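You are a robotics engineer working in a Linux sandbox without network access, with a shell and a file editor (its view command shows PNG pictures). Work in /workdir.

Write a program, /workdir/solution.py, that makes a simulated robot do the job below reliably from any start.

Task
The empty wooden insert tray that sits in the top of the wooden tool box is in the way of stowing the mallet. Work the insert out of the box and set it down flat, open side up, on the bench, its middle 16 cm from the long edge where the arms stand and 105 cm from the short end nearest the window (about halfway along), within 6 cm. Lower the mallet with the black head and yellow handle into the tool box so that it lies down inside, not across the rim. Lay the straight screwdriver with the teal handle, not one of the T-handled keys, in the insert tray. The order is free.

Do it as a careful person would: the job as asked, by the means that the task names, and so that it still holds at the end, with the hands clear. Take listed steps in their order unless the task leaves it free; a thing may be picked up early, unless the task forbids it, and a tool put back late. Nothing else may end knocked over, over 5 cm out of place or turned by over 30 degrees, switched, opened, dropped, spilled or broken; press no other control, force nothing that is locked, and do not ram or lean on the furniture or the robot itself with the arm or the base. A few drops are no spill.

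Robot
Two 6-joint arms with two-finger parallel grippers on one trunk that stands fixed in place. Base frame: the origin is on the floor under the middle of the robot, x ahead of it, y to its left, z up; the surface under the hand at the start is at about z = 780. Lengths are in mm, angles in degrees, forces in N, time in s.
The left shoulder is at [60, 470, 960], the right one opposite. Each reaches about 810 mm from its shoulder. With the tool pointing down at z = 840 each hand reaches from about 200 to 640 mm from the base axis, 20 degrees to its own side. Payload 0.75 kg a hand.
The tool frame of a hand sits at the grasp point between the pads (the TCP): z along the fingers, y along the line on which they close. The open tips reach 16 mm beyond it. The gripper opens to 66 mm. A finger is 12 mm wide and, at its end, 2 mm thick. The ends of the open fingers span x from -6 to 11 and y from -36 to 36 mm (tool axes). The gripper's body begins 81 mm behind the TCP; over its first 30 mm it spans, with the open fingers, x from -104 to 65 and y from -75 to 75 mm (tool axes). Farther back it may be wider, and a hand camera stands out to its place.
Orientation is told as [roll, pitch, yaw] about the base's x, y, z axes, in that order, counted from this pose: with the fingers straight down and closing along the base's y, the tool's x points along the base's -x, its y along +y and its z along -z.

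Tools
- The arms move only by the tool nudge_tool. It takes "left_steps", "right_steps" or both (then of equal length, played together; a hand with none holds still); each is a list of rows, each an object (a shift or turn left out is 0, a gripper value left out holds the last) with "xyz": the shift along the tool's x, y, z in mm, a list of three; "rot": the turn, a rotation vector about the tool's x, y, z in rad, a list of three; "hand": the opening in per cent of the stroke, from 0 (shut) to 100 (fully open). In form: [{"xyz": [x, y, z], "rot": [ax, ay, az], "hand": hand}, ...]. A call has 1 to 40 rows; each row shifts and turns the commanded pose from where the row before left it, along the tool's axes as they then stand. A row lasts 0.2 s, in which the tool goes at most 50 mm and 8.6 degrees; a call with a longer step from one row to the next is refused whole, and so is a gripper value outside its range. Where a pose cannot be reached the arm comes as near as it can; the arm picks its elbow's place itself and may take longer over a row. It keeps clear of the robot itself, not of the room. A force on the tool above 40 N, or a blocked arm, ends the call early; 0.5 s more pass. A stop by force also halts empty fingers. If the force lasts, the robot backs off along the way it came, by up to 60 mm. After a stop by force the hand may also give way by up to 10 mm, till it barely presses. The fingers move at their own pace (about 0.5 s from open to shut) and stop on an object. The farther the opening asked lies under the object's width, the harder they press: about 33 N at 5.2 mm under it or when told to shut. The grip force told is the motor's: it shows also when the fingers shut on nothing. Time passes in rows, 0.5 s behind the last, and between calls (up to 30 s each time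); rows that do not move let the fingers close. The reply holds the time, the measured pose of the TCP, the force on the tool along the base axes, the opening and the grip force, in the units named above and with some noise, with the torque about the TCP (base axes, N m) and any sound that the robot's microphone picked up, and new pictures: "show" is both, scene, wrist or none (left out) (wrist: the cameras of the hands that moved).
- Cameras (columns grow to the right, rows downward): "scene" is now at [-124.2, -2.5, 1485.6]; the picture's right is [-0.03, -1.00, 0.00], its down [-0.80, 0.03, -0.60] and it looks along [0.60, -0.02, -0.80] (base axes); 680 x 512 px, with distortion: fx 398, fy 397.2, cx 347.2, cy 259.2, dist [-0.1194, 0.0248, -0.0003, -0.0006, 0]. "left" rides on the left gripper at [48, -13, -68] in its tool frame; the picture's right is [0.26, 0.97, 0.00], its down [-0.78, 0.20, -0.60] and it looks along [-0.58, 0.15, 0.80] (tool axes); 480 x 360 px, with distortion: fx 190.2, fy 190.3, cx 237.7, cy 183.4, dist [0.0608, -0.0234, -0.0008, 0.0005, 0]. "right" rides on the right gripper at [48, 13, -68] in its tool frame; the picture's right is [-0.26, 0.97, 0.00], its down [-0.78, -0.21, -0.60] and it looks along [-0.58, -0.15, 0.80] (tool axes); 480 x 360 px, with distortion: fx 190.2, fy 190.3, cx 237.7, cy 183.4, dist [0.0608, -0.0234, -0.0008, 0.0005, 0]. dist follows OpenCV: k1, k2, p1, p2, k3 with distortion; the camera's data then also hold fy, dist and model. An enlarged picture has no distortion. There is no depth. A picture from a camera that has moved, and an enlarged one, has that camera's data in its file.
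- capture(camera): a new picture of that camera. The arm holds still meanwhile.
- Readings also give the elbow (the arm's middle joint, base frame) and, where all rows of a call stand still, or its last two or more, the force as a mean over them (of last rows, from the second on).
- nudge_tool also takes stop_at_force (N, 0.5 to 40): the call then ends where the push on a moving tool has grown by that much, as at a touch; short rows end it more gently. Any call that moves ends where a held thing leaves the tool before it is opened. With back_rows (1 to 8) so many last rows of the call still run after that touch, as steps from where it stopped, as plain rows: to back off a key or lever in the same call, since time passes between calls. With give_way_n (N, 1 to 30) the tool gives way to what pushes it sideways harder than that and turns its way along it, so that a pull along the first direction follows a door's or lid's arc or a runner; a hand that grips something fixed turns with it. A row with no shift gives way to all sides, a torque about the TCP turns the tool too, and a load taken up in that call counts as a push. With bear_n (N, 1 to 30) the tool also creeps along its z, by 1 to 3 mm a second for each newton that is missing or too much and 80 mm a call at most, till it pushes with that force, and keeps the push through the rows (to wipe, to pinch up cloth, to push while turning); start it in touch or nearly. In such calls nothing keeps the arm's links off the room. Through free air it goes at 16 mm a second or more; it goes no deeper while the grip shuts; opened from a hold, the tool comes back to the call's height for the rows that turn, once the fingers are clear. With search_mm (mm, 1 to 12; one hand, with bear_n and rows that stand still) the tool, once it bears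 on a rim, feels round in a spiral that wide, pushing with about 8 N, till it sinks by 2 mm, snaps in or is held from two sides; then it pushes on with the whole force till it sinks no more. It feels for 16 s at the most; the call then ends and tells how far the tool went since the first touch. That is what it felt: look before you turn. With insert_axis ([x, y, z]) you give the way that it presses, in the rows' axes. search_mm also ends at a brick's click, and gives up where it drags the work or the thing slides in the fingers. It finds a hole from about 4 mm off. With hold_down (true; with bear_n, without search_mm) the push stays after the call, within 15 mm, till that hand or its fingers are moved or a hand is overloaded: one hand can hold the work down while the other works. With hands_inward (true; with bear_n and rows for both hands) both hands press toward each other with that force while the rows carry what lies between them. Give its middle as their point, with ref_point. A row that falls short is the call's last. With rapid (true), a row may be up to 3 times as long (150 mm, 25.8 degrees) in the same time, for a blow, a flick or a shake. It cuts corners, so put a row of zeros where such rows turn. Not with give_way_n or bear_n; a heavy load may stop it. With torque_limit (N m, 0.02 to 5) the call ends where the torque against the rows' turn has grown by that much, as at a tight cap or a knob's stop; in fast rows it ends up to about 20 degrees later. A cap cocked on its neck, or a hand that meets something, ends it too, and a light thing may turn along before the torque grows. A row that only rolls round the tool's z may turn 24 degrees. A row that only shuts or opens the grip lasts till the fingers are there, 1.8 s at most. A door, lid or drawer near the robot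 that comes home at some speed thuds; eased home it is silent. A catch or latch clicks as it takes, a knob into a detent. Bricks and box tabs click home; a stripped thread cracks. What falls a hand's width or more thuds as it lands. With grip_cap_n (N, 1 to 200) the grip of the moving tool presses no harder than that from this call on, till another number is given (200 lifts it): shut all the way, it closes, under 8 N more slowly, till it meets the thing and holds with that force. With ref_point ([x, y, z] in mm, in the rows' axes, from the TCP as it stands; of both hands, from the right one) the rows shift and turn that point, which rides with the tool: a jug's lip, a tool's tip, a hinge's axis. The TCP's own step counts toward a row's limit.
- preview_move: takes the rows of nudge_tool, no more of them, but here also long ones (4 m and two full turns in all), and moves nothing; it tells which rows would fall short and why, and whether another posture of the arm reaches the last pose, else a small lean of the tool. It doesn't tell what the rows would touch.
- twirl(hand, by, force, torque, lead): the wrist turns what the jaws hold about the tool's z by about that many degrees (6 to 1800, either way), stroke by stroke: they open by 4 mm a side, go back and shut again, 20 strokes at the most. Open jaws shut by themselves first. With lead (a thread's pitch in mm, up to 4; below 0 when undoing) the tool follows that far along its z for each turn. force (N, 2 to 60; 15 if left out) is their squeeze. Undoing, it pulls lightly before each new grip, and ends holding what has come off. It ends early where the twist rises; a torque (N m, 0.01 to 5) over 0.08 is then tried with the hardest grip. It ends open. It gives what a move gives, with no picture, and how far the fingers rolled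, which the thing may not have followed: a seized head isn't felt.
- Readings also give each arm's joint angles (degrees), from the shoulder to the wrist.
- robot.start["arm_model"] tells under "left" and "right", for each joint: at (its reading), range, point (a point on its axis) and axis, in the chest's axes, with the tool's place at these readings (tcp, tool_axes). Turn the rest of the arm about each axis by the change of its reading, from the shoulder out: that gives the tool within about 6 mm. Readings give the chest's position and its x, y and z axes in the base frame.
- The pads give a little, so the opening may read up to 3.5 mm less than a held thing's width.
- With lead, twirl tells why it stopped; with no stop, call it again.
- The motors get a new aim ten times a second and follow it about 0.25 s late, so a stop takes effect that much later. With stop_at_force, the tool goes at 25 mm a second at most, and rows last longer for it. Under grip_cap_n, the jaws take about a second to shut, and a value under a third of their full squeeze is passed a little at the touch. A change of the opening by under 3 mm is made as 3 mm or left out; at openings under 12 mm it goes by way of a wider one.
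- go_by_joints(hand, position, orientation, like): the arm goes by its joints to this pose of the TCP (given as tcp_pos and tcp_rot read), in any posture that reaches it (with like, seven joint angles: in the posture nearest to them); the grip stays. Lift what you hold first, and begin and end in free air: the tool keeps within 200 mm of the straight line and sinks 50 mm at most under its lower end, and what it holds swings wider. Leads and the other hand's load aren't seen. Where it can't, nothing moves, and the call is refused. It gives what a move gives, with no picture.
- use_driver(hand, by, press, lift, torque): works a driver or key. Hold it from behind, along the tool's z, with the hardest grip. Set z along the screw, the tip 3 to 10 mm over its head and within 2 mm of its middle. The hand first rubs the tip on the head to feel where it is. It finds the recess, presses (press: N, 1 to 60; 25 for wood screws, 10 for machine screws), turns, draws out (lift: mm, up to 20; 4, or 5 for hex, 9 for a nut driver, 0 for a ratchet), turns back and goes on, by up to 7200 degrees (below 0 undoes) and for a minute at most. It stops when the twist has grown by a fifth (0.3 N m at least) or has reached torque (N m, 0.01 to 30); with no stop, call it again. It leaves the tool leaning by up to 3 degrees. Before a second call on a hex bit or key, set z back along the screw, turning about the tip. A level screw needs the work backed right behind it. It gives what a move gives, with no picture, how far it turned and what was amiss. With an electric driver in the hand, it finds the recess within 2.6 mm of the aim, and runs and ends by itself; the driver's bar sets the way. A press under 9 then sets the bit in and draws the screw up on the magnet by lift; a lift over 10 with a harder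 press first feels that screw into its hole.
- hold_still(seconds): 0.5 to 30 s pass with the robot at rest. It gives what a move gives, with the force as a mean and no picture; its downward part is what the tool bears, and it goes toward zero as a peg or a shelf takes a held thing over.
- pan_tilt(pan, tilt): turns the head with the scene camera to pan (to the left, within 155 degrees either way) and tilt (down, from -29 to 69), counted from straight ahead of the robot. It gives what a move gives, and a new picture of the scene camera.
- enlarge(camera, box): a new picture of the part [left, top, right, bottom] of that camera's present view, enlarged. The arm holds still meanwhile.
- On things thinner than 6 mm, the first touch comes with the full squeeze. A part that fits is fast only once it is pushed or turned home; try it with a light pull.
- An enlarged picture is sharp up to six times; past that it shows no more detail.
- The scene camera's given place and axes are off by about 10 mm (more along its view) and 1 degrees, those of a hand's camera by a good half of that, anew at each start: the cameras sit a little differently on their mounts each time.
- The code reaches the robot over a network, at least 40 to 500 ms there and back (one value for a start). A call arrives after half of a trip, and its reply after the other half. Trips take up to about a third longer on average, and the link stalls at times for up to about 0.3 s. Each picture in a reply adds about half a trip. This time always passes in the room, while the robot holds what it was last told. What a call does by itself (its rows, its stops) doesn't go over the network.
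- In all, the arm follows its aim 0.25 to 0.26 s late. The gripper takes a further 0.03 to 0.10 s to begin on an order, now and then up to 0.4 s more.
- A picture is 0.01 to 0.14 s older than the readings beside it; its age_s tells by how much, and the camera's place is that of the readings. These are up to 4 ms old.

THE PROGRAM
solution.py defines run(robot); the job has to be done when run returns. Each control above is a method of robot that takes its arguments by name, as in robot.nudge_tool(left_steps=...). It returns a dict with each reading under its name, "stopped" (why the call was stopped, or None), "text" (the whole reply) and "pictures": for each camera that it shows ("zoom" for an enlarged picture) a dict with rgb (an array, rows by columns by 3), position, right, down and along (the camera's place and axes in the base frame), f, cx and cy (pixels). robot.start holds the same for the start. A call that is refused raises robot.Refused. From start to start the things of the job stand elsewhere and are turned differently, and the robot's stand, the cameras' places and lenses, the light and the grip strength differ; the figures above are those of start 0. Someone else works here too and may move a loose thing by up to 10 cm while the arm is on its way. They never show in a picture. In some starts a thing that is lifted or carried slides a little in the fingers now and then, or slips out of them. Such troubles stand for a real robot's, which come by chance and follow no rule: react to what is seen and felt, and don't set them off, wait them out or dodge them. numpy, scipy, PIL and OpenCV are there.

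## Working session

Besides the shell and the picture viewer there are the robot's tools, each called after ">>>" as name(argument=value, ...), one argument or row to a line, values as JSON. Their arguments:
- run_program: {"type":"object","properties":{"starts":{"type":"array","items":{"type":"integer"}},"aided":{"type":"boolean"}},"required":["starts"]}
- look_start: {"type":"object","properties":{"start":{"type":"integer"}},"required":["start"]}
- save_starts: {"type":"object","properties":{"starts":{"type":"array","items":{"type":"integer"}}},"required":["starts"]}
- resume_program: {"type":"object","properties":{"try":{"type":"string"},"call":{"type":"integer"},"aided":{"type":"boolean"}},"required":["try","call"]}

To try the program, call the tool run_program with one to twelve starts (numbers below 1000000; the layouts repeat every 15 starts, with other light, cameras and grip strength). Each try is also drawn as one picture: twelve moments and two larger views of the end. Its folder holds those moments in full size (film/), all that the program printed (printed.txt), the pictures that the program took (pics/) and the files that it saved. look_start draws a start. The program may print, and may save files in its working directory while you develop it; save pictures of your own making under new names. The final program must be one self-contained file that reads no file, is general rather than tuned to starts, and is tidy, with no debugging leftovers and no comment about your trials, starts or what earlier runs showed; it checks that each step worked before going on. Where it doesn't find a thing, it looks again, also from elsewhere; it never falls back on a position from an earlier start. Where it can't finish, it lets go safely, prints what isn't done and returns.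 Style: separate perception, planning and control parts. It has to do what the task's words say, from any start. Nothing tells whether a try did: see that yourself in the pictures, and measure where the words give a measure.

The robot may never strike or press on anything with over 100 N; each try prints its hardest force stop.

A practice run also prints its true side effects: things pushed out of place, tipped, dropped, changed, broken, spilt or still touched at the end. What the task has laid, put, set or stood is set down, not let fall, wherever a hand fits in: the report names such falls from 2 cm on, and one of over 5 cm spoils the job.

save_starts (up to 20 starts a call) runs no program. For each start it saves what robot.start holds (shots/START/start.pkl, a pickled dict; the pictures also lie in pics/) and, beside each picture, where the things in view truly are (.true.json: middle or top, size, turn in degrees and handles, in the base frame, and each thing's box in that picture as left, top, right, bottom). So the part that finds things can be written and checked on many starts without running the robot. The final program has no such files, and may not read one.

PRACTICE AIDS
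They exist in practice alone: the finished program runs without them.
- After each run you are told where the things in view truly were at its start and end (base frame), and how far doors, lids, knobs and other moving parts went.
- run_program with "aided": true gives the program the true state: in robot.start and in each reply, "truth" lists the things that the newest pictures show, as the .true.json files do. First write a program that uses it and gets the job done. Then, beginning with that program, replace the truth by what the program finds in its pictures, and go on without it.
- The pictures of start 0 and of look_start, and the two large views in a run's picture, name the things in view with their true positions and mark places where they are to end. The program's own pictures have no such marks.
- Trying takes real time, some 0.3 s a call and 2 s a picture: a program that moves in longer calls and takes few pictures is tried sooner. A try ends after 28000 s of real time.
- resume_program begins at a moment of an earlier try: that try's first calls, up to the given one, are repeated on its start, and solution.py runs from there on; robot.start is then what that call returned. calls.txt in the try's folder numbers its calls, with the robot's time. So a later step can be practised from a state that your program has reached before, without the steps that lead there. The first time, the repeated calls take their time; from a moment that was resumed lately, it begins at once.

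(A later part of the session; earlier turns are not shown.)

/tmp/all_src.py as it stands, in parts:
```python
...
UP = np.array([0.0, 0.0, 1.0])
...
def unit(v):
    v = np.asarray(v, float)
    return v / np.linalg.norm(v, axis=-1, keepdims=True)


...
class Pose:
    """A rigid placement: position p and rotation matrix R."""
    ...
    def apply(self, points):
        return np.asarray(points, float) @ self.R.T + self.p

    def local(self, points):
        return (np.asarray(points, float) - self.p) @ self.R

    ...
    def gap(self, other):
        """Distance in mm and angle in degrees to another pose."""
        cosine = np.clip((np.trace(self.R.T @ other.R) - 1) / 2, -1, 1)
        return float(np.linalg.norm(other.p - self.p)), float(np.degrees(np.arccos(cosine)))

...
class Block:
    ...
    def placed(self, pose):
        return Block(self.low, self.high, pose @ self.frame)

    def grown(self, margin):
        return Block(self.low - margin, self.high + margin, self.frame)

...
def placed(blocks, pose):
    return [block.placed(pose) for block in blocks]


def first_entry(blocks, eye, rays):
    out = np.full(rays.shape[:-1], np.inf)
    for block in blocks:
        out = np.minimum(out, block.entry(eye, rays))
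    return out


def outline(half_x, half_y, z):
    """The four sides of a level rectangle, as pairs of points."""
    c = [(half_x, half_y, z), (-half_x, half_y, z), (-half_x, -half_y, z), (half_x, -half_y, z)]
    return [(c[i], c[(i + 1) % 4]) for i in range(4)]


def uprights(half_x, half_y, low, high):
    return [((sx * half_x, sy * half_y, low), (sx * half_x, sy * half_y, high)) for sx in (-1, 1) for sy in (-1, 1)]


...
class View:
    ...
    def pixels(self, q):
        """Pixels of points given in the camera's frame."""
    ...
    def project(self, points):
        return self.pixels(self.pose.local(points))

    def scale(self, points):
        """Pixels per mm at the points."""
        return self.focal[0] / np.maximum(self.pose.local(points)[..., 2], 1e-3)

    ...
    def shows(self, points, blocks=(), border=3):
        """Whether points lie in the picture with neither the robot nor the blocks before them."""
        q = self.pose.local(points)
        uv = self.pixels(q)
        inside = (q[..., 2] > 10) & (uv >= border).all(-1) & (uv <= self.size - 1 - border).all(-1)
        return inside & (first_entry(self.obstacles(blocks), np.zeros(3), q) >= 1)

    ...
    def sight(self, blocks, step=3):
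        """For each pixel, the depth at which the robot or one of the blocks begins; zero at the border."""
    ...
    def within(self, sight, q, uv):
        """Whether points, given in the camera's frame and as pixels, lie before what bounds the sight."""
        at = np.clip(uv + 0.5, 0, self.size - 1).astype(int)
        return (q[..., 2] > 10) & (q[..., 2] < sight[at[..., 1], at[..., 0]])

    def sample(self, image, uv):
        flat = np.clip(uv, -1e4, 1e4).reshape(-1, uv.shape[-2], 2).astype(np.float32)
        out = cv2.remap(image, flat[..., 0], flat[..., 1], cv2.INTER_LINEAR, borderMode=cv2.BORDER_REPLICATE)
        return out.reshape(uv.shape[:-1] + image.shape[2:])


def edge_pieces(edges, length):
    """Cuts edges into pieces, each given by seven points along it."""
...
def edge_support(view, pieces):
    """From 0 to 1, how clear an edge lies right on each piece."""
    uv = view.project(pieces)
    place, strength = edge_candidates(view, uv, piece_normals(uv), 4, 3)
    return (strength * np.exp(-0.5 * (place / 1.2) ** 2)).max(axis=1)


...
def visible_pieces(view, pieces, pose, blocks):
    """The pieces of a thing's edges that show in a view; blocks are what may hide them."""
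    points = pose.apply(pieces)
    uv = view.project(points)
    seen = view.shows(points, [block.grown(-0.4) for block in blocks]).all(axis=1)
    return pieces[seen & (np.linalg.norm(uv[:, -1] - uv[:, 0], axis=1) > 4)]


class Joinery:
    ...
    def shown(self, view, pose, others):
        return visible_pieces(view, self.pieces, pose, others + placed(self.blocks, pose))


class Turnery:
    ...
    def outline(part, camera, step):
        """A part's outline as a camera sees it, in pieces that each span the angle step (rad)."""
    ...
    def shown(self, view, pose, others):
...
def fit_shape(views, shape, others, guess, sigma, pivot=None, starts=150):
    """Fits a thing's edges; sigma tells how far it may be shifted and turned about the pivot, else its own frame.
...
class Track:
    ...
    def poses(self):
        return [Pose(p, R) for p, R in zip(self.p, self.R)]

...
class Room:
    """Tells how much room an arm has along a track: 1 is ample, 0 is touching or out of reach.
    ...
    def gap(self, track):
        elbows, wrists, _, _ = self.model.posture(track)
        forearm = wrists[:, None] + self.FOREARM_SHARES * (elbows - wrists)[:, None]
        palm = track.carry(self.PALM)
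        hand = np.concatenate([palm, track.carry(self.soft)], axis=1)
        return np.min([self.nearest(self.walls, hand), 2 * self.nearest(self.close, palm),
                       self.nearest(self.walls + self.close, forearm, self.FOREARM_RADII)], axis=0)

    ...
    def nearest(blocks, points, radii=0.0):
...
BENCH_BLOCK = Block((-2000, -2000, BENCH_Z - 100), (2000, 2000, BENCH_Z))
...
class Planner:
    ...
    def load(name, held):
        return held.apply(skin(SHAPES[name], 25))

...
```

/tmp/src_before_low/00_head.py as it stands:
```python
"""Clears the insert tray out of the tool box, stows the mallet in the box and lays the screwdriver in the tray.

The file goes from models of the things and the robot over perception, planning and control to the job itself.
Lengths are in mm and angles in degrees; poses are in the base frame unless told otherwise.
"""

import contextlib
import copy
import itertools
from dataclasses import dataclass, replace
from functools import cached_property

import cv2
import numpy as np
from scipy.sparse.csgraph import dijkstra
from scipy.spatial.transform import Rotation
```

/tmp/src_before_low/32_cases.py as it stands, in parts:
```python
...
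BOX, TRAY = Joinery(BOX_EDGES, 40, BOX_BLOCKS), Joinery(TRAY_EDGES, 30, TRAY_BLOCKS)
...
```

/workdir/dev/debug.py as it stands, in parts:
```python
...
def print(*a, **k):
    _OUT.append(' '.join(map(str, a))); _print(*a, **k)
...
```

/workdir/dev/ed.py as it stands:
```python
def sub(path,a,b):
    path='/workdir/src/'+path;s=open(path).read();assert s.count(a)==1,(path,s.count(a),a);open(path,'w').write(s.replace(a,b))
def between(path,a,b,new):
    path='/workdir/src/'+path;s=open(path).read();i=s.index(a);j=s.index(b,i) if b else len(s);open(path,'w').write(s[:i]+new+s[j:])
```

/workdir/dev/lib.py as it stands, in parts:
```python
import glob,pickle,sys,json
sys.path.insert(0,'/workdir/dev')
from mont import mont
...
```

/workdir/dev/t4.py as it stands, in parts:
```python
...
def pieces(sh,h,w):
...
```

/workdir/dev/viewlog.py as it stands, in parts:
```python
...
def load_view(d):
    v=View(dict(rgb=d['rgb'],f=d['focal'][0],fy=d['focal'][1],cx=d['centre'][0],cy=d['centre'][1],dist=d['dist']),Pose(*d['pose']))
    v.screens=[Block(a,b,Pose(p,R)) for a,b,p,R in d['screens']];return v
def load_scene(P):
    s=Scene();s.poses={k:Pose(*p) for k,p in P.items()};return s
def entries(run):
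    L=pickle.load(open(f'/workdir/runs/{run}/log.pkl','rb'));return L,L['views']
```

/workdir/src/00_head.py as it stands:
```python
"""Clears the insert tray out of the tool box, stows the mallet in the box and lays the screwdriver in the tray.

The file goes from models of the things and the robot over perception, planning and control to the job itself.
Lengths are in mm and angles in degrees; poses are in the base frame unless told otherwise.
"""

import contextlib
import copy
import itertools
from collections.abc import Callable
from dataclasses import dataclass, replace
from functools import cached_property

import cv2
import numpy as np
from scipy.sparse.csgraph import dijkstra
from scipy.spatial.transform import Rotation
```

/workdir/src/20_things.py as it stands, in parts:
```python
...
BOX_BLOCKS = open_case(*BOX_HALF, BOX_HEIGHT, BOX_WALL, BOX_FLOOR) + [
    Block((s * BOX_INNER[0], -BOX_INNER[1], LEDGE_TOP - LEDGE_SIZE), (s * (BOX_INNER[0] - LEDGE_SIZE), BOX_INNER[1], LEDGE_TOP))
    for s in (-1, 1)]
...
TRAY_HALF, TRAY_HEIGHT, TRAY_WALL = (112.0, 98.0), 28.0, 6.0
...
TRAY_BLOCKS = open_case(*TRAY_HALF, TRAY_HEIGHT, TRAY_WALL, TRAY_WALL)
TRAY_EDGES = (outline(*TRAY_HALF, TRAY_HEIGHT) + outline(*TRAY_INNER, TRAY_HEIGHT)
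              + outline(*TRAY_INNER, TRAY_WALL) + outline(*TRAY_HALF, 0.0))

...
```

View /workdir/view/a.png

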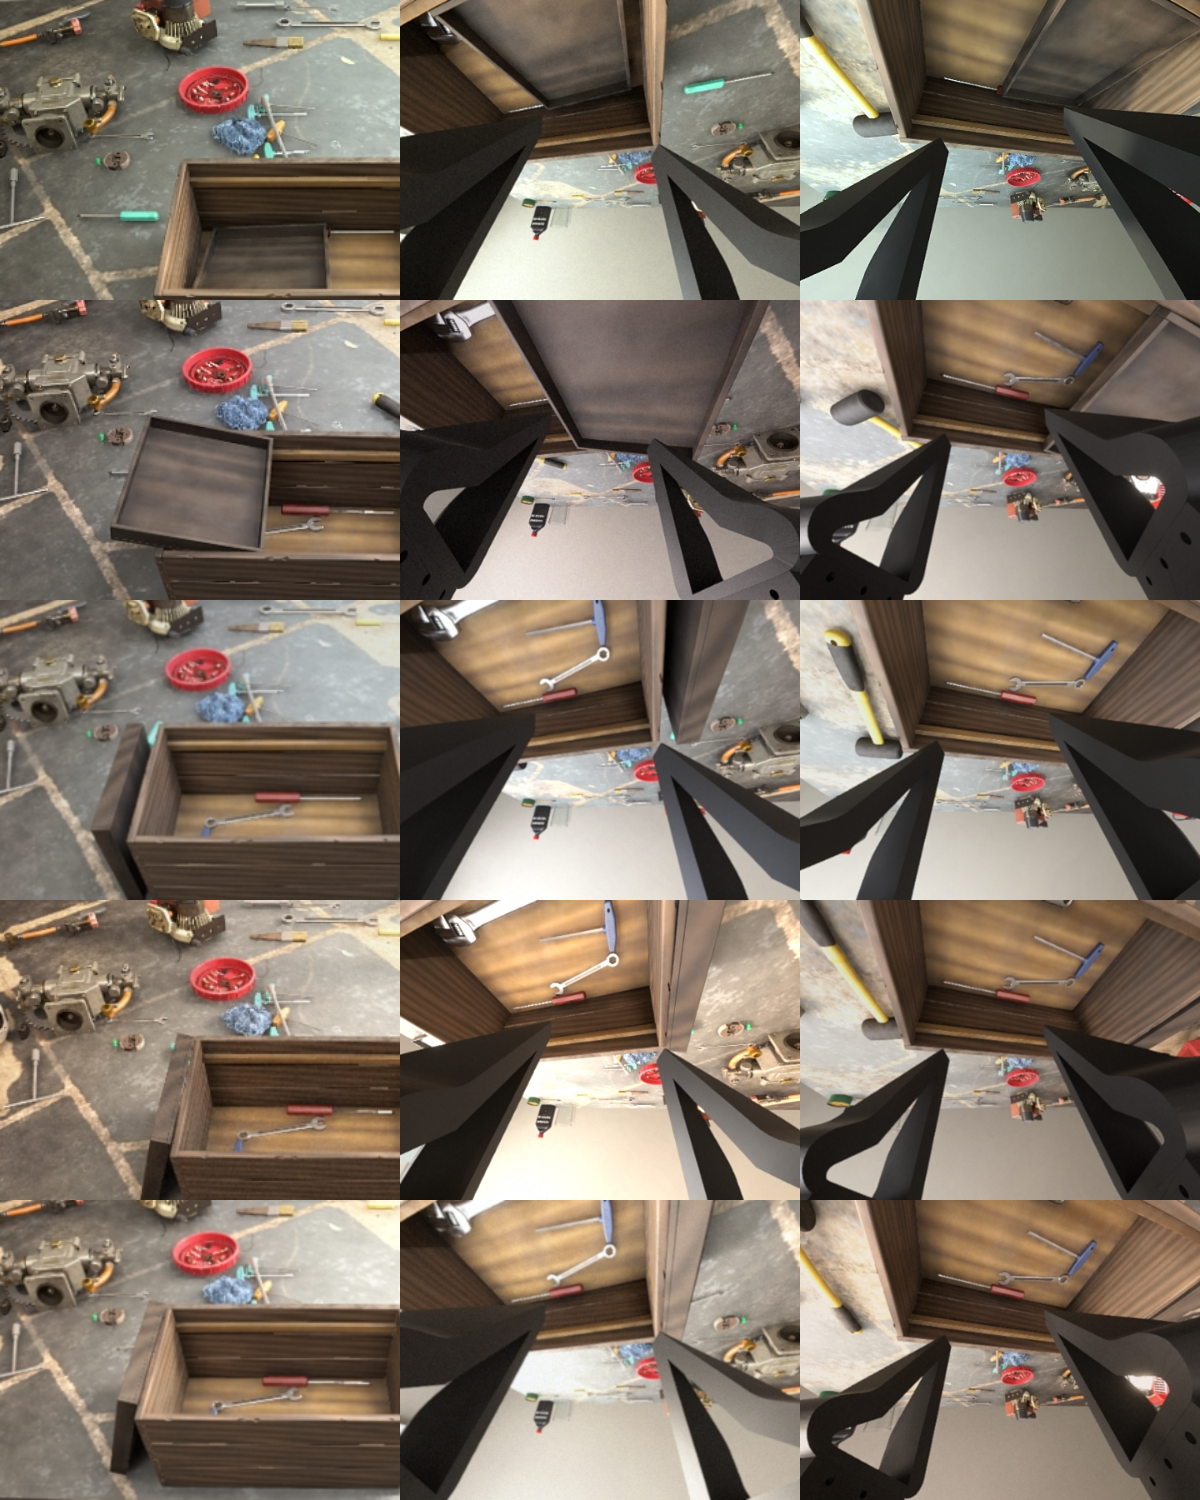

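```bash
cd /workdir/dev; cat > /tmp/e4.py <<'EOF'
import sys; sys.path.insert(0,'/workdir/dev')
from ed import *
sub('00_head.py','from functools import cached_property','from functools import cache, cached_property')
sub('20_things.py','''outline(*TRAY_HALF, 0.0))''','''outline(*TRAY_HALF, 0.0) + uprights(*TRAY_HALF, 0.0, TRAY_HEIGHT))''')
open('/workdir/src/32_cases.py','a').write('''@cache
def fallen_trays(count=6000):
    """Positions and turns, in the box's frame, in which the tray could come to rest on, in or against the box.

    Each is let down at a chance place and leant till it lies as low as it can there; some start below the ledges.
    """
    rng = np.random.default_rng(0)
    spread, start = rng.choice([0.1, 0.3, 1.0], count), rng.choice(3, count, p=[0.45, 0.35, 0.2])
    positions = np.c_[rng.normal(0, 40, count) * spread, rng.uniform(-310, 310, count), np.zeros(count)]
    spins = Rotation.from_rotvec(np.outer(rng.normal(0, 0.2, count) * spread, UP))
    leans = rng.uniform(-1, 1, (count, 3)) * np.array([[0, 0, 0], [1.7, 0, 0], [0, 0.9, 0]])[start]
    hull = np.concatenate([edge_pieces(outline(*TRAY_HALF, 0), 42).reshape(-1, 3), np.reshape(TRAY_EDGES[-4:], (-1, 3))])
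    tops = np.zeros((2, 500, 500))
    for index, block in sorted(enumerate(BOX_BLOCKS), key=lambda pair: pair[1].high[2]):
        (x0, y0, _), (x1, y1, z) = np.maximum([block.low, block.high], 0).astype(int)
        tops[:1 + (index < 5), x0:x1, y0:y1] = z

    def let_down(leans):
        turns = (Rotation.from_rotvec(leans) * spins).as_matrix()
        points = hull @ turns.transpose(0, 2, 1) + positions[:, None]
        x, y = np.minimum(np.abs(points[..., :2]), 499).astype(int).transpose(2, 0, 1)
        return (tops[(start[:, None] == 2) * 1, x, y] - points[..., 2]).max(axis=1) + TRAY_HEIGHT / 3 * turns[:, 2, 2], turns

    lowest = let_down(leans)[0]
    for index, step in enumerate(np.geomspace(0.1, 0.01, 50)):
        trial = leans + np.outer(rng.normal(0, step, count), np.eye(3)[index % 2])
        heights = let_down(trial)[0]
        leans, lowest = np.where((heights < lowest)[:, None], trial, leans), np.minimum(heights, lowest)
    turns = let_down(leans)[1]
    return positions + np.outer(lowest - TRAY_HEIGHT / 3 * turns[:, 2, 2], UP), turns


def unexplained(view, box):
    """A mask of the pixels that do not lie on an edge of the empty box."""
    mask = np.ones(view.rgb.shape[:2], np.float32)
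    lines = view.project(box.apply(visible_pieces(view, BOX.pieces, box, placed(BOX_BLOCKS, box))))
    return cv2.polylines(mask, list(lines.round().astype(np.int32)), False, 0.0, 3)


def fallen_tray_guesses(views, box, others, count=10):
    """Different poses of a fallen tray whose edges show best."""
    positions, turns = fallen_trays()
    positions, turns = box.apply(positions), box.R @ turns
    ends, scores = TRAY.pieces[::2, 2:5:2].reshape(-1, 3), 0.0
    for view in views:
        gx, gy = (cv2.Sobel(view.shade, cv2.CV_32F, *order, scale=0.125) for order in ((1, 0), (0, 1)))
        tensor = np.dstack([(gx * gx).mean(-1), (gx * gy).mean(-1), (gy * gy).mean(-1)])
        mask = unexplained(view, box)
        tensor = cv2.GaussianBlur(tensor * mask[..., None], (0, 0), 3.5 * float(view.scale(box.p)))
        q = view.pose.local(ends @ turns.transpose(0, 2, 1) + positions[:, None])
        uv = view.pixels(q)
        (tx, ty), uv, q = unit(uv[:, 1::2] - uv[:, ::2] + 1e-6).transpose(2, 0, 1), uv[:, ::2], q[:, ::2]
        xx, xy, yy = view.sample(tensor, uv).transpose(2, 0, 1)
        lean = ((ty * ty - tx * tx) * (xx - yy) - 4 * tx * ty * xy) / (xx + yy + 0.025 ** 2)
        eyes = (view.pose.p - positions)[:, None] @ turns
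        seen = first_entry([block.grown(-0.4) for block in TRAY_BLOCKS], eyes, ends[::2] - eyes) >= 1
        scores = scores + ((lean - 0.25) * seen * view.within(view.sight(others), q, uv)).sum(axis=1)
    guesses = []
    for index in np.argsort(-scores)[:400]:
        pose = Pose(positions[index], turns[index])
        if len(guesses) < count and all(pose.gap(other) @ np.array([1, 2]) > 28 for other in guesses):
            guesses.append(pose)
    return guesses


def tray_evidence(views, tray, box, others):
    """How much better the pictures are explained with the tray at that pose than without it."""
    blocks, total = placed(TRAY_BLOCKS, tray), 0.0
    if Room.nearest(placed(BOX_BLOCKS, box) + [BENCH_BLOCK], tray.apply(TRAY.pieces).reshape(1, -1, 3))[0] < -8:
        return 0.0
    for view in views:
        own = tray.apply(TRAY.shown(view, tray, others))
        if len(own):
            total += (edge_support(view, own) * view.sample(unexplained(view, box), view.project(own)).mean(axis=1) - 0.3).sum()
    return total


''')
EOF
python /tmp/e4.py; cd ..; tail -c 200 src/32_cases.py | cat -A | tail -4; grep -n -B3 "^@cache" src/32_cases.py; cat > dev/t59.py <<'EOF'
from viewlog import *
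import time
def tray_truth(L,n):
    for c,k,r in L['log'][:n][::-1]:
        for t in r.get('truth',[]) or []:
            if t['name']=='tool tray' and 'centre' in t: return t
if __name__=='__main__':
  t0=time.time();P,R=fallen_trays();print(time.time()-t0)
  for run in sorted(glob.glob('runs/024_start*'))+['runs/023_start127']:
    if '143' in run: continue
    L,V=entries(run[5:]);es=[e for e in V if e[2]=='tray']
    e=es[-3] if '024' in run else [e for e in es if e[0]==51][0]
    views=[load_view(d) for d in e[3]];s=load_scene(e[4]);box=s.poses['box'];others=s.blocks('tray');T=tray_truth(L,e[0])
    off=box.p-e[6]['box'][0]
    t0=time.time();G=fallen_tray_guesses(views,box,others);t1=time.time()
    out=[]
    for i,g in enumerate(G):
        p,sc=fit_shape(views,TRAY,others,g,(6,6,5,3,3,2.5))
        out.append((tray_evidence(views,p,box,others),sc or 0,i,p,g))
    print(run,'tilt',T['tilt'],box.local(T['centre']+off),f'{t1-t0:.1f} {time.time()-t1:.1f}')
    for ev,sc,i,p,g in sorted(out,key=lambda o:-o[0])[:3]: print(f'    ev {ev:.1f} sc {sc:.2f} #{i} err {p.apply((0,0,14))-T["centre"]-off} tilt {p.tilt:.0f} yaw {p.yaw-T["yaw"]-90:.0f} | guess err {g.apply((0,0,14))-T["centre"]-off} tilt {g.tilt:.0f}')
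EOF
python dev/t59.py
```

```text
            total += (edge_support(view, own) * view.sample(unexplained(view, box), view.project(own)).mean(axis=1) - 0.3).sum()$
    return total$
$
$
99-    return max(options, key=evidence)
100-
101-
102:@cache
2.1410036087036133
runs/024_start135 tilt 23 [-5.7 67.  72. ] 0.4 0.8
    ev 24.0 sc 0.83 #4 err [ 3.5 -0.4 -0.7] tilt 24 yaw -1 | guess err [11.1  4.9  1.8] tilt 27
    ev 22.7 sc 0.80 #8 err [ 27.4 -34.8  47.1] tilt 51 yaw -20 | guess err [ 19.2 -35.3  42.3] tilt 47
    ev 22.4 sc 0.78 #1 err [ 2.9 -0.2 -4.3] tilt 23 yaw -1 | guess err [  6.    1.2 -13.4] tilt 18
runs/024_start136 tilt 13 [ -2.3 156.  184. ] 0.3 1.1
    ev 28.7 sc 0.84 #0 err [ 1.5 -0.1  1.2] tilt 13 yaw -1 | guess err [ 2.5 -0.6  0.4] tilt 13
    ev 28.1 sc 0.83 #1 err [-0.6 -0.6  3.5] tilt 13 yaw -1 | guess err [4.6 2.9 8. ] tilt 0
    ev 21.3 sc 0.68 #2 err [-28.6  -0.5   5.6] tilt 13 yaw -0 | guess err [-28.6  -5.9  13.4] tilt 11
runs/024_start137 tilt 90 [ -5.9 233.   98. ] 0.4 0.8
    ev 24.0 sc 0.77 #3 err [ 3.7  3.4 -5.8] tilt 90 yaw 0 | guess err [11.5  1.2  0.1] tilt 90
    ev 23.4 sc 0.65 #9 err [-2.6 13.  10.9] tilt 64 yaw 2 | guess err [-1.  14.7 14.4] tilt 63
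    ev 10.3 sc 0.59 #8 err [ 6.8 31.  -3.1] tilt 74 yaw 0 | guess err [ 2.5 34.9  0.3] tilt 75
runs/024_start138 tilt 16 [ -0.3 174.  188. ] 0.3 1.0
    ev 25.7 sc 0.79 #0 err [0.3 0.4 0.4] tilt 16 yaw 0 | guess err [1.9 2.2 0.6] tilt 16
    ev 24.8 sc 0.77 #1 err [-2.9 -0.9  3.8] tilt 15 yaw -0 | guess err [-3.8  1.6 10.9] tilt 11
    ev 22.7 sc 0.72 #8 err [ 2.  -2.4  8.2] tilt 15 yaw -2 | guess err [ 0.3 -7.1 12.4] tilt 15
runs/024_start139 tilt 10 [  1.2 105.  178. ] 0.4 1.0
    ev 12.8 sc 0.62 #7 err [-1.1 -5.6 19.9] tilt 25 yaw -4 | guess err [-2.9 -0.6 20.2] tilt 25
    ev 12.5 sc 0.74 #1 err [-8.9 -2.2  7.3] tilt 7 yaw 0 | guess err [-7.8 -0.7 14. ] tilt 0
    ev 11.9 sc 0.77 #4 err [-6.3 -1.8  5.3] tilt 9 yaw 0 | guess err [ 1.5 -3.4 14.9] tilt 11
runs/024_start140 tilt 0 [-29.3 322.3  14. ] 0.3 0.7
    ev 16.3 sc 0.59 #0 err [-22.3 -14.7  22.1] tilt 9 yaw 5 | guess err [ -9.3 -17.5  23.6] tilt 12
    ev 13.8 sc 0.66 #2 err [-5.8 -3.7  0.2] tilt 3 yaw 1 | guess err [  7.5 -13.2   0. ] tilt 0
    ev 9.7 sc 0.50 #7 err [-31.6 -42.6  49. ] tilt 34 yaw 2 | guess err [-24.2 -38.   55.1] tilt 33
runs/024_start141 tilt 72 [  4.1 242.   97. ] 0.4 0.8
    ev 27.7 sc 0.74 #0 err [-6.1  0.1  8.3] tilt 70 yaw 1 | guess err [-8.4  1.9 10.7] tilt 67
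    ev 27.3 sc 0.73 #6 err [ 3.3  5.1 -5.1] tilt 70 yaw 1 | guess err [ 7.  13.2 -2. ] tilt 65
    ev 26.2 sc 0.75 #2 err [-18.1  -2.4  15.5] tilt 70 yaw -2 | guess err [-27.   -3.4  13.8] tilt 67
runs/024_start142 tilt 0 [  1.1 338.   14. ] 0.3 0.7
    ev 11.7 sc 0.55 #9 err [ -24.7 -394.9  123.3] tilt 31 yaw -39 | guess err [ -26.1 -395.   122.8] tilt 34
    ev 10.5 sc 0.62 #5 err [ -26.9 -272.1  127.3] tilt 30 yaw -14 | guess err [ -22.1 -270.4  136.3] tilt 25
    ev 9.1 sc 0.46 #2 err [ -1.  -33.9  76.4] tilt 41 yaw -21 | guess err [ -2.7 -33.5  74.6] tilt 41
runs/024_start144 tilt 71 [ -1.5 243.   97. ] 0.3 0.7
    ev 31.1 sc 0.82 #2 err [ -6.4 -11.   35.7] tilt 71 yaw 0 | guess err [ -1.6 -11.8  39.1] tilt 68
    ev 29.7 sc 0.84 #1 err [-14.6  -2.8  12.5] tilt 71 yaw -3 | guess err [-21.4  -4.2  13.8] tilt 67
    ev 21.7 sc 0.68 #7 err [  0.8 -38.6 110.8] tilt 70 yaw 0 | guess err [  5.5 -41.1 113.3] tilt 69
runs/024_start145 tilt 0 [-14.8 307.9  14. ] 0.3 0.7
    ev 28.5 sc 0.78 #0 err [ 3.6  1.8 -3.6] tilt 0 yaw -0 | guess err [9.9 0.  0. ] tilt 0
    ev 20.8 sc 0.64 #1 err [-22.8 -13.9  21.5] tilt 10 yaw 4 | guess err [-24.   -2.9  23.6] tilt 12
    ev 15.7 sc 0.53 #2 err [-26.5  -8.6  26.5] tilt 8 yaw -2 | guess err [-20.5  -9.1  30.5] tilt 15
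runs/024_start146 tilt 70 [  6.8 244.1  97. ] 0.3 0.8
    ev 15.9 sc 0.59 #3 err [-15.9   3.8  16.8] tilt 64 yaw 1 | guess err [-13.5   3.8  15.4] tilt 63
    ev 14.2 sc 0.62 #8 err [-21.6   1.4  20.9] tilt 64 yaw -6 | guess err [-17.4  -5.5  24.6] tilt 63
    ev 12.1 sc 0.70 #1 err [ -41.  -241.6   13.3] tilt 43 yaw 10 | guess err [ -37.6 -240.5   12.3] tilt 48
runs/023_start127 tilt 22 [-6.1 77.9 69. ] 0.3 0.7
    ev 15.2 sc 0.78 #8 err [ 0.7 -0.8 -7.9] tilt 19 yaw -1 | guess err [  3.8  -3.4 -12.8] tilt 17
    ev 13.5 sc 0.72 #6 err [ 31.7 -69.7  31.5] tilt 46 yaw -2 | guess err [ 26.2 -69.4  28.4] tilt 43
    ev 13.1 sc 0.78 #0 err [10.5  9.3  6.9] tilt 29 yaw -0 | guess err [12.4  8.1  7.2] tilt 29
```

```bash
cd /workdir; cat > dev/t60.py <<'EOF'
from t59 import *
for run in sorted(glob.glob('runs/024_start*'))+['runs/023_start127']:
    if '143' in run or '142' in run or '140' in run or '145' in run: continue
    L,V=entries(run[5:]);es=[e for e in V if e[2]=='tray']
    e,e2=es[-3:-1] if '024' in run else [e for e in es if e[0] in(51,56)]
    views=[load_view(e[3][0]),load_view(e2[3][1])];s=load_scene(e2[4]);box=s.poses['box'];others=s.blocks('tray');T=tray_truth(L,e[0])
    off=box.p-e[6]['box'][0]
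    t0=time.time();G=fallen_tray_guesses(views,box,others);t1=time.time()
    out=[]
    for i,g in enumerate(G):
        p,sc=fit_shape(views,TRAY,others,g,(6,6,5,3,3,2.5))
        out.append((tray_evidence(views,p,box,others),sc or 0,i,p,g))
    print(run,'tilt',T['tilt'],box.local(T['centre']+off),f'{t1-t0:.1f} {time.time()-t1:.1f}')
    for ev,sc,i,p,g in sorted(out,key=lambda o:-o[0])[:3]: print(f'    ev {ev:.1f} sc {sc:.2f} #{i} err {p.apply((0,0,14))-T["centre"]-off} tilt {p.tilt:.0f} yaw {p.yaw-T["yaw"]-90:.0f} | guess err {g.apply((0,0,14))-T["centre"]-off} tilt {g.tilt:.0f}')
EOF
python dev/t60.py
```

```text
runs/024_start135 tilt 23 [-5.7 67.  72. ] 2.9 1.7
    ev 46.4 sc 0.80 #0 err [-0.5  0.2  1. ] tilt 24 yaw -1 | guess err [  6.    1.2 -13.4] tilt 18
    ev 46.1 sc 0.80 #1 err [-0.4  0.2  0.8] tilt 24 yaw -1 | guess err [11.1  4.9  1.8] tilt 27
    ev 43.8 sc 0.80 #5 err [-4.   0.3  3.5] tilt 23 yaw -1 | guess err [-2.8  7.1 18.6] tilt 33
runs/024_start136 tilt 13 [ -2.4 156.  184. ] 0.5 1.7
    ev 44.2 sc 0.81 #0 err [1.7 0.  1. ] tilt 13 yaw -1 | guess err [2.  3.1 1.1] tilt 13
    ev 44.2 sc 0.81 #1 err [1.7 0.  1. ] tilt 13 yaw -1 | guess err [4.6 2.9 8. ] tilt 0
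    ev 44.0 sc 0.81 #3 err [ 1.6 -0.1  1.1] tilt 13 yaw -1 | guess err [ 4.2  1.  12. ] tilt 28
runs/024_start137 tilt 90 [ -5.5 233.   98. ] 0.6 1.5
    ev 40.4 sc 0.67 #3 err [17.5 50.9  0.5] tilt 61 yaw 2 | guess err [19.3 38.4 -2.2] tilt 62
    ev 27.0 sc 0.88 #2 err [ 0.1  0.6 -0.8] tilt 90 yaw 1 | guess err [ 5.1 -5.7  0.5] tilt 90
    ev 13.4 sc 0.52 #8 err [ 3.7 28.6 -0.5] tilt 90 yaw -1 | guess err [ 5.5 25.4  0.2] tilt 90
runs/024_start138 tilt 16 [ -0.6 174.  188. ] 0.6 1.6
    ev 36.9 sc 0.73 #0 err [ 0.1  0.2 -1.1] tilt 14 yaw -0 | guess err [-0.1 -1.5 -0.7] tilt 15
    ev 36.5 sc 0.73 #3 err [-0.   0.1 -1. ] tilt 14 yaw -0 | guess err [-4.1  0.3 12.7] tilt 14
    ev 32.1 sc 0.68 #1 err [-5.5 -1.1  6.4] tilt 19 yaw 1 | guess err [-2.6 -1.2 15.7] tilt 23
runs/024_start139 tilt 10 [  1. 105. 178.] 0.6 1.6
    ev 11.0 sc 0.65 #0 err [-2.7  0.1 -0.9] tilt 11 yaw 0 | guess err [-0.5 -0.1  0.1] tilt 10
    ev 10.4 sc 0.64 #3 err [ -29.4 -186.   -14.7] tilt 12 yaw 0 | guess err [ -25.  -178.7  -14.2] tilt 17
    ev 10.2 sc 0.66 #9 err [   0.3 -192.3   -7.6] tilt 17 yaw 1 | guess err [  -4.5 -184.7  -14.9] tilt 15
runs/024_start141 tilt 72 [  4.1 242.   97. ] 0.5 1.5
    ev 33.1 sc 0.67 #1 err [-28.9   1.8   8.4] tilt 69 yaw -2 | guess err [-27.   -3.4  13.8] tilt 67
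    ev 32.2 sc 0.74 #0 err [-6.7 -0.3  9.8] tilt 70 yaw 0 | guess err [-8.4  1.9 10.7] tilt 67
    ev 31.2 sc 0.75 #2 err [ 0.3  3.8 -0.4] tilt 70 yaw 1 | guess err [ 7.  13.2 -2. ] tilt 65
runs/024_start144 tilt 71 [ -1.4 243.   97. ] 0.6 1.4
    ev 36.4 sc 0.93 #0 err [ 3.6 -0.1 -4.4] tilt 72 yaw -1 | guess err [ 4.4 -1.4  1.7] tilt 71
    ev 33.5 sc 0.86 #2 err [-20.5  -3.    5. ] tilt 72 yaw -3 | guess err [-21.6  -4.2  13.8] tilt 67
    ev 32.0 sc 0.84 #1 err [ -8.6 -11.   28.7] tilt 72 yaw -1 | guess err [ -1.7 -11.8  39.1] tilt 68
runs/024_start146 tilt 70 [  7.2 244.1  97. ] 0.6 1.5
    ev 26.9 sc 0.80 #5 err [-3.3 -2.8  6.2] tilt 70 yaw -1 | guess err [-4.2 -2.5  1.7] tilt 71
    ev 26.5 sc 0.79 #0 err [-5.9 -3.2  7.1] tilt 70 yaw -0 | guess err [-8.9  9.1  5.3] tilt 63
    ev 19.0 sc 0.75 #1 err [ -8.7 -13.6  35.6] tilt 70 yaw -1 | guess err [-10.4 -12.8  39.1] tilt 68
runs/023_start127 tilt 22 [-6.2 77.9 69. ] 0.6 1.4
    ev 24.1 sc 0.66 #2 err [ 3.5 -0.5  0.7] tilt 21 yaw -1 | guess err [  3.9  -3.4 -12.8] tilt 17
    ev 21.8 sc 0.65 #0 err [13.7  1.1 -3. ] tilt 25 yaw 1 | guess err [12.5  8.1  7.2] tilt 29
    ev 21.6 sc 0.57 #9 err [ 26.7 -11.8  36. ] tilt 46 yaw 17 | guess err [ 14.2 -15.7  41. ] tilt 45
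```

```bash
cd /workdir; cat > dev/t60.py <<'EOF'
from t59 import *
def parts(views,tray,box,others):
    own_s,own_w,hid=[],[],[]
    blocks=placed(TRAY_BLOCKS,tray)
    for view in views:
        own=tray.apply(TRAY.shown(view,tray,others))
        if len(own): own_s+=list(edge_support(view,own));own_w+=list(view.sample(unexplained(view,box),view.project(own)).mean(axis=1))
        b=box.apply(BOX.shown(view,box,[]));b=b[~view.shows(b,[x.grown(-3) for x in blocks]).any(axis=1)]
        if len(b): hid+=list(edge_support(view,b))
    pen=Room.nearest(placed(BOX_BLOCKS, box) + [BENCH_BLOCK], tray.apply(TRAY.pieces).reshape(1, -1, 3))[0]
    return np.array(own_s),np.array(own_w),np.array(hid),pen
D=[]
for run in sorted(glob.glob('runs/024_start*'))+['runs/023_start127']:
    if '143' in run: continue
    L,V=entries(run[5:]);es=[e for e in V if e[2]=='tray']
    e,e2=es[-3:-1] if '024' in run else [e for e in es if e[0] in(51,56)]
    for nv in (1,2):
        views=[load_view(e[3][0]),load_view(e2[3][1])][:nv];s=load_scene((e,e2)[nv-1][4]);box=s.poses['box'];others=s.blocks('tray');T=tray_truth(L,e[0])
        off=box.p-e[6]['box'][0]
        G=fallen_tray_guesses(views,box,others,14);out=[]
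        for g in G:
            p,sc=fit_shape(views,TRAY,others,g,(8,6,5,3,3,2.5))
            out.append((np.linalg.norm(p.apply((0,0,14))-T["centre"]-off)+abs(p.tilt-T['tilt']),sc or 0,parts(views,p,box,others),g.gap(p)))
        D.append((run[-3:],nv,out))
pickle.dump(D,open('/tmp/D.pkl','wb'))
EOF
python dev/t60.py; cat > dev/t61.py <<'EOF'
import pickle,numpy as np
D=pickle.load(open('/tmp/D.pkl','rb'))
print([ (n,nv,round(min(o[0] for o in out))) for n,nv,out in D])
for b,c,k,u,m in [(.3,0,0,0,0),(.5,0,0,1,0),(.6,0,0,1,0),(.5,.45,1,1,0),(.6,.45,1,1,0),(.6,.45,1,1,.1),(.55,.45,1,1,.2),(.5,.45,1,1,.2),(.6,.6,1,1,.1),(.65,.45,1,1,.1)]:
    res=[]
    for n,nv,out in D:
        def ev(o):
            s,w,h,pen=o[2]
            return -99 if pen<-8 else (s*w-b*(w if u else 1)).sum()+k*(c-h).sum()-m*sum(o[3])
        o=max(out,key=ev);res.append((nv,round(o[0]),round(ev(o))))
    print((b,c,k,u,m));print('   ',' '.join(f'{e}({v})' for nv,e,v in res if nv==1));print('   ',' '.join(f'{e}({v})' for nv,e,v in res if nv==2))
EOF
python dev/t61.py
```

```text
[('135', 1, 4), ('135', 2, 2), ('136', 1, 2), ('136', 2, 2), ('137', 1, 3), ('137', 2, 1), ('138', 1, 1), ('138', 2, 3), ('139', 1, 7), ('139', 2, 4), ('140', 1, 12), ('140', 2, 5), ('141', 1, 9), ('141', 2, 5), ('142', 1, 124), ('142', 2, 28), ('144', 1, 8), ('144', 2, 6), ('145', 1, 5), ('145', 2, 7), ('146', 1, 5), ('146', 2, 8), ('127', 1, 11), ('127', 2, 4)]
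(0.3, 0, 0, 0, 0)
    5(24) 2(29) 6(24) 1(26) 37(14) 51(16) 11(28) 445(14) 39(32) 5(28) 30(16) 11(15)
    2(46) 2(44) 82(40) 3(37) 196(16) 5(26) 33(34) 331(11) 6(37) 7(36) 8(27) 4(24)
(0.5, 0, 0, 1, 0)
    5(16) 2(21) 6(14) 1(19) 15(14) 12(7) 11(18) 445(6) 39(22) 5(17) 5(9) 11(11)
    2(31) 2(32) 82(19) 3(26) 35(13) 5(15) 5(21) 459(3) 6(28) 7(21) 8(19) 4(15)
(0.6, 0, 0, 1, 0)
    5(11) 2(15) 3(10) 1(13) 15(10) 12(3) 11(12) 380(4) 39(16) 5(12) 5(6) 11(8)
    2(22) 2(23) 1(14) 3(16) 35(7) 5(9) 5(14) 459(-1) 6(21) 7(13) 8(13) 4(8)
(0.5, 0.45, 1, 1, 0)
    5(16) 2(21) 6(14) 1(19) 15(14) 12(7) 11(18) 445(6) 39(22) 5(17) 5(9) 11(11)
    2(31) 2(32) 82(19) 3(26) 35(13) 5(15) 5(21) 459(3) 6(28) 7(21) 8(19) 4(15)
(0.6, 0.45, 1, 1, 0)
    5(11) 2(15) 3(10) 1(13) 15(10) 12(3) 11(12) 380(4) 39(16) 5(12) 5(6) 11(8)
    2(22) 2(23) 1(14) 3(16) 35(7) 5(9) 5(14) 459(-1) 6(21) 7(13) 8(13) 4(8)
(0.6, 0.45, 1, 1, 0.1)
    5(10) 2(15) 3(9) 1(13) 7(8) 12(1) 11(11) 380(3) 18(14) 5(11) 5(5) 11(6)
    2(20) 2(22) 1(12) 3(16) 35(6) 5(7) 10(13) 459(-3) 6(21) 7(12) 8(13) 4(6)
(0.55, 0.45, 1, 1, 0.2)
    5(11) 2(18) 6(10) 1(15) 7(10) 12(1) 11(13) 380(3) 18(16) 5(13) 5(6) 11(7)
    2(23) 2(27) 1(13) 3(20) 35(8) 5(8) 10(16) 459(-2) 6(23) 7(15) 8(15) 4(8)
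(0.5, 0.45, 1, 1, 0.2)
    5(13) 2(21) 6(12) 1(18) 7(12) 12(3) 11(17) 380(4) 18(19) 5(16) 5(7) 11(9)
    2(28) 2(32) 1(16) 3(25) 35(11) 5(11) 10(19) 459(0) 6(26) 7(19) 8(17) 4(12)
(0.6, 0.6, 1, 1, 0.1)
    5(10) 2(15) 3(9) 1(13) 7(8) 12(1) 11(11) 380(3) 18(14) 5(11) 5(5) 11(6)
    2(20) 2(22) 1(12) 3(16) 35(6) 5(7) 10(13) 459(-3) 6(21) 7(12) 8(13) 4(6)
(0.65, 0.45, 1, 1, 0.1)
    5(8) 2(12) 3(7) 1(10) 7(6) 12(0) 11(8) 380(2) 18(11) 5(8) 5(4) 11(5)
    2(15) 2(18) 1(10) 3(11) 35(3) 5(4) 10(9) 459(-5) 6(18) 7(8) 8(10) 4(3)
```

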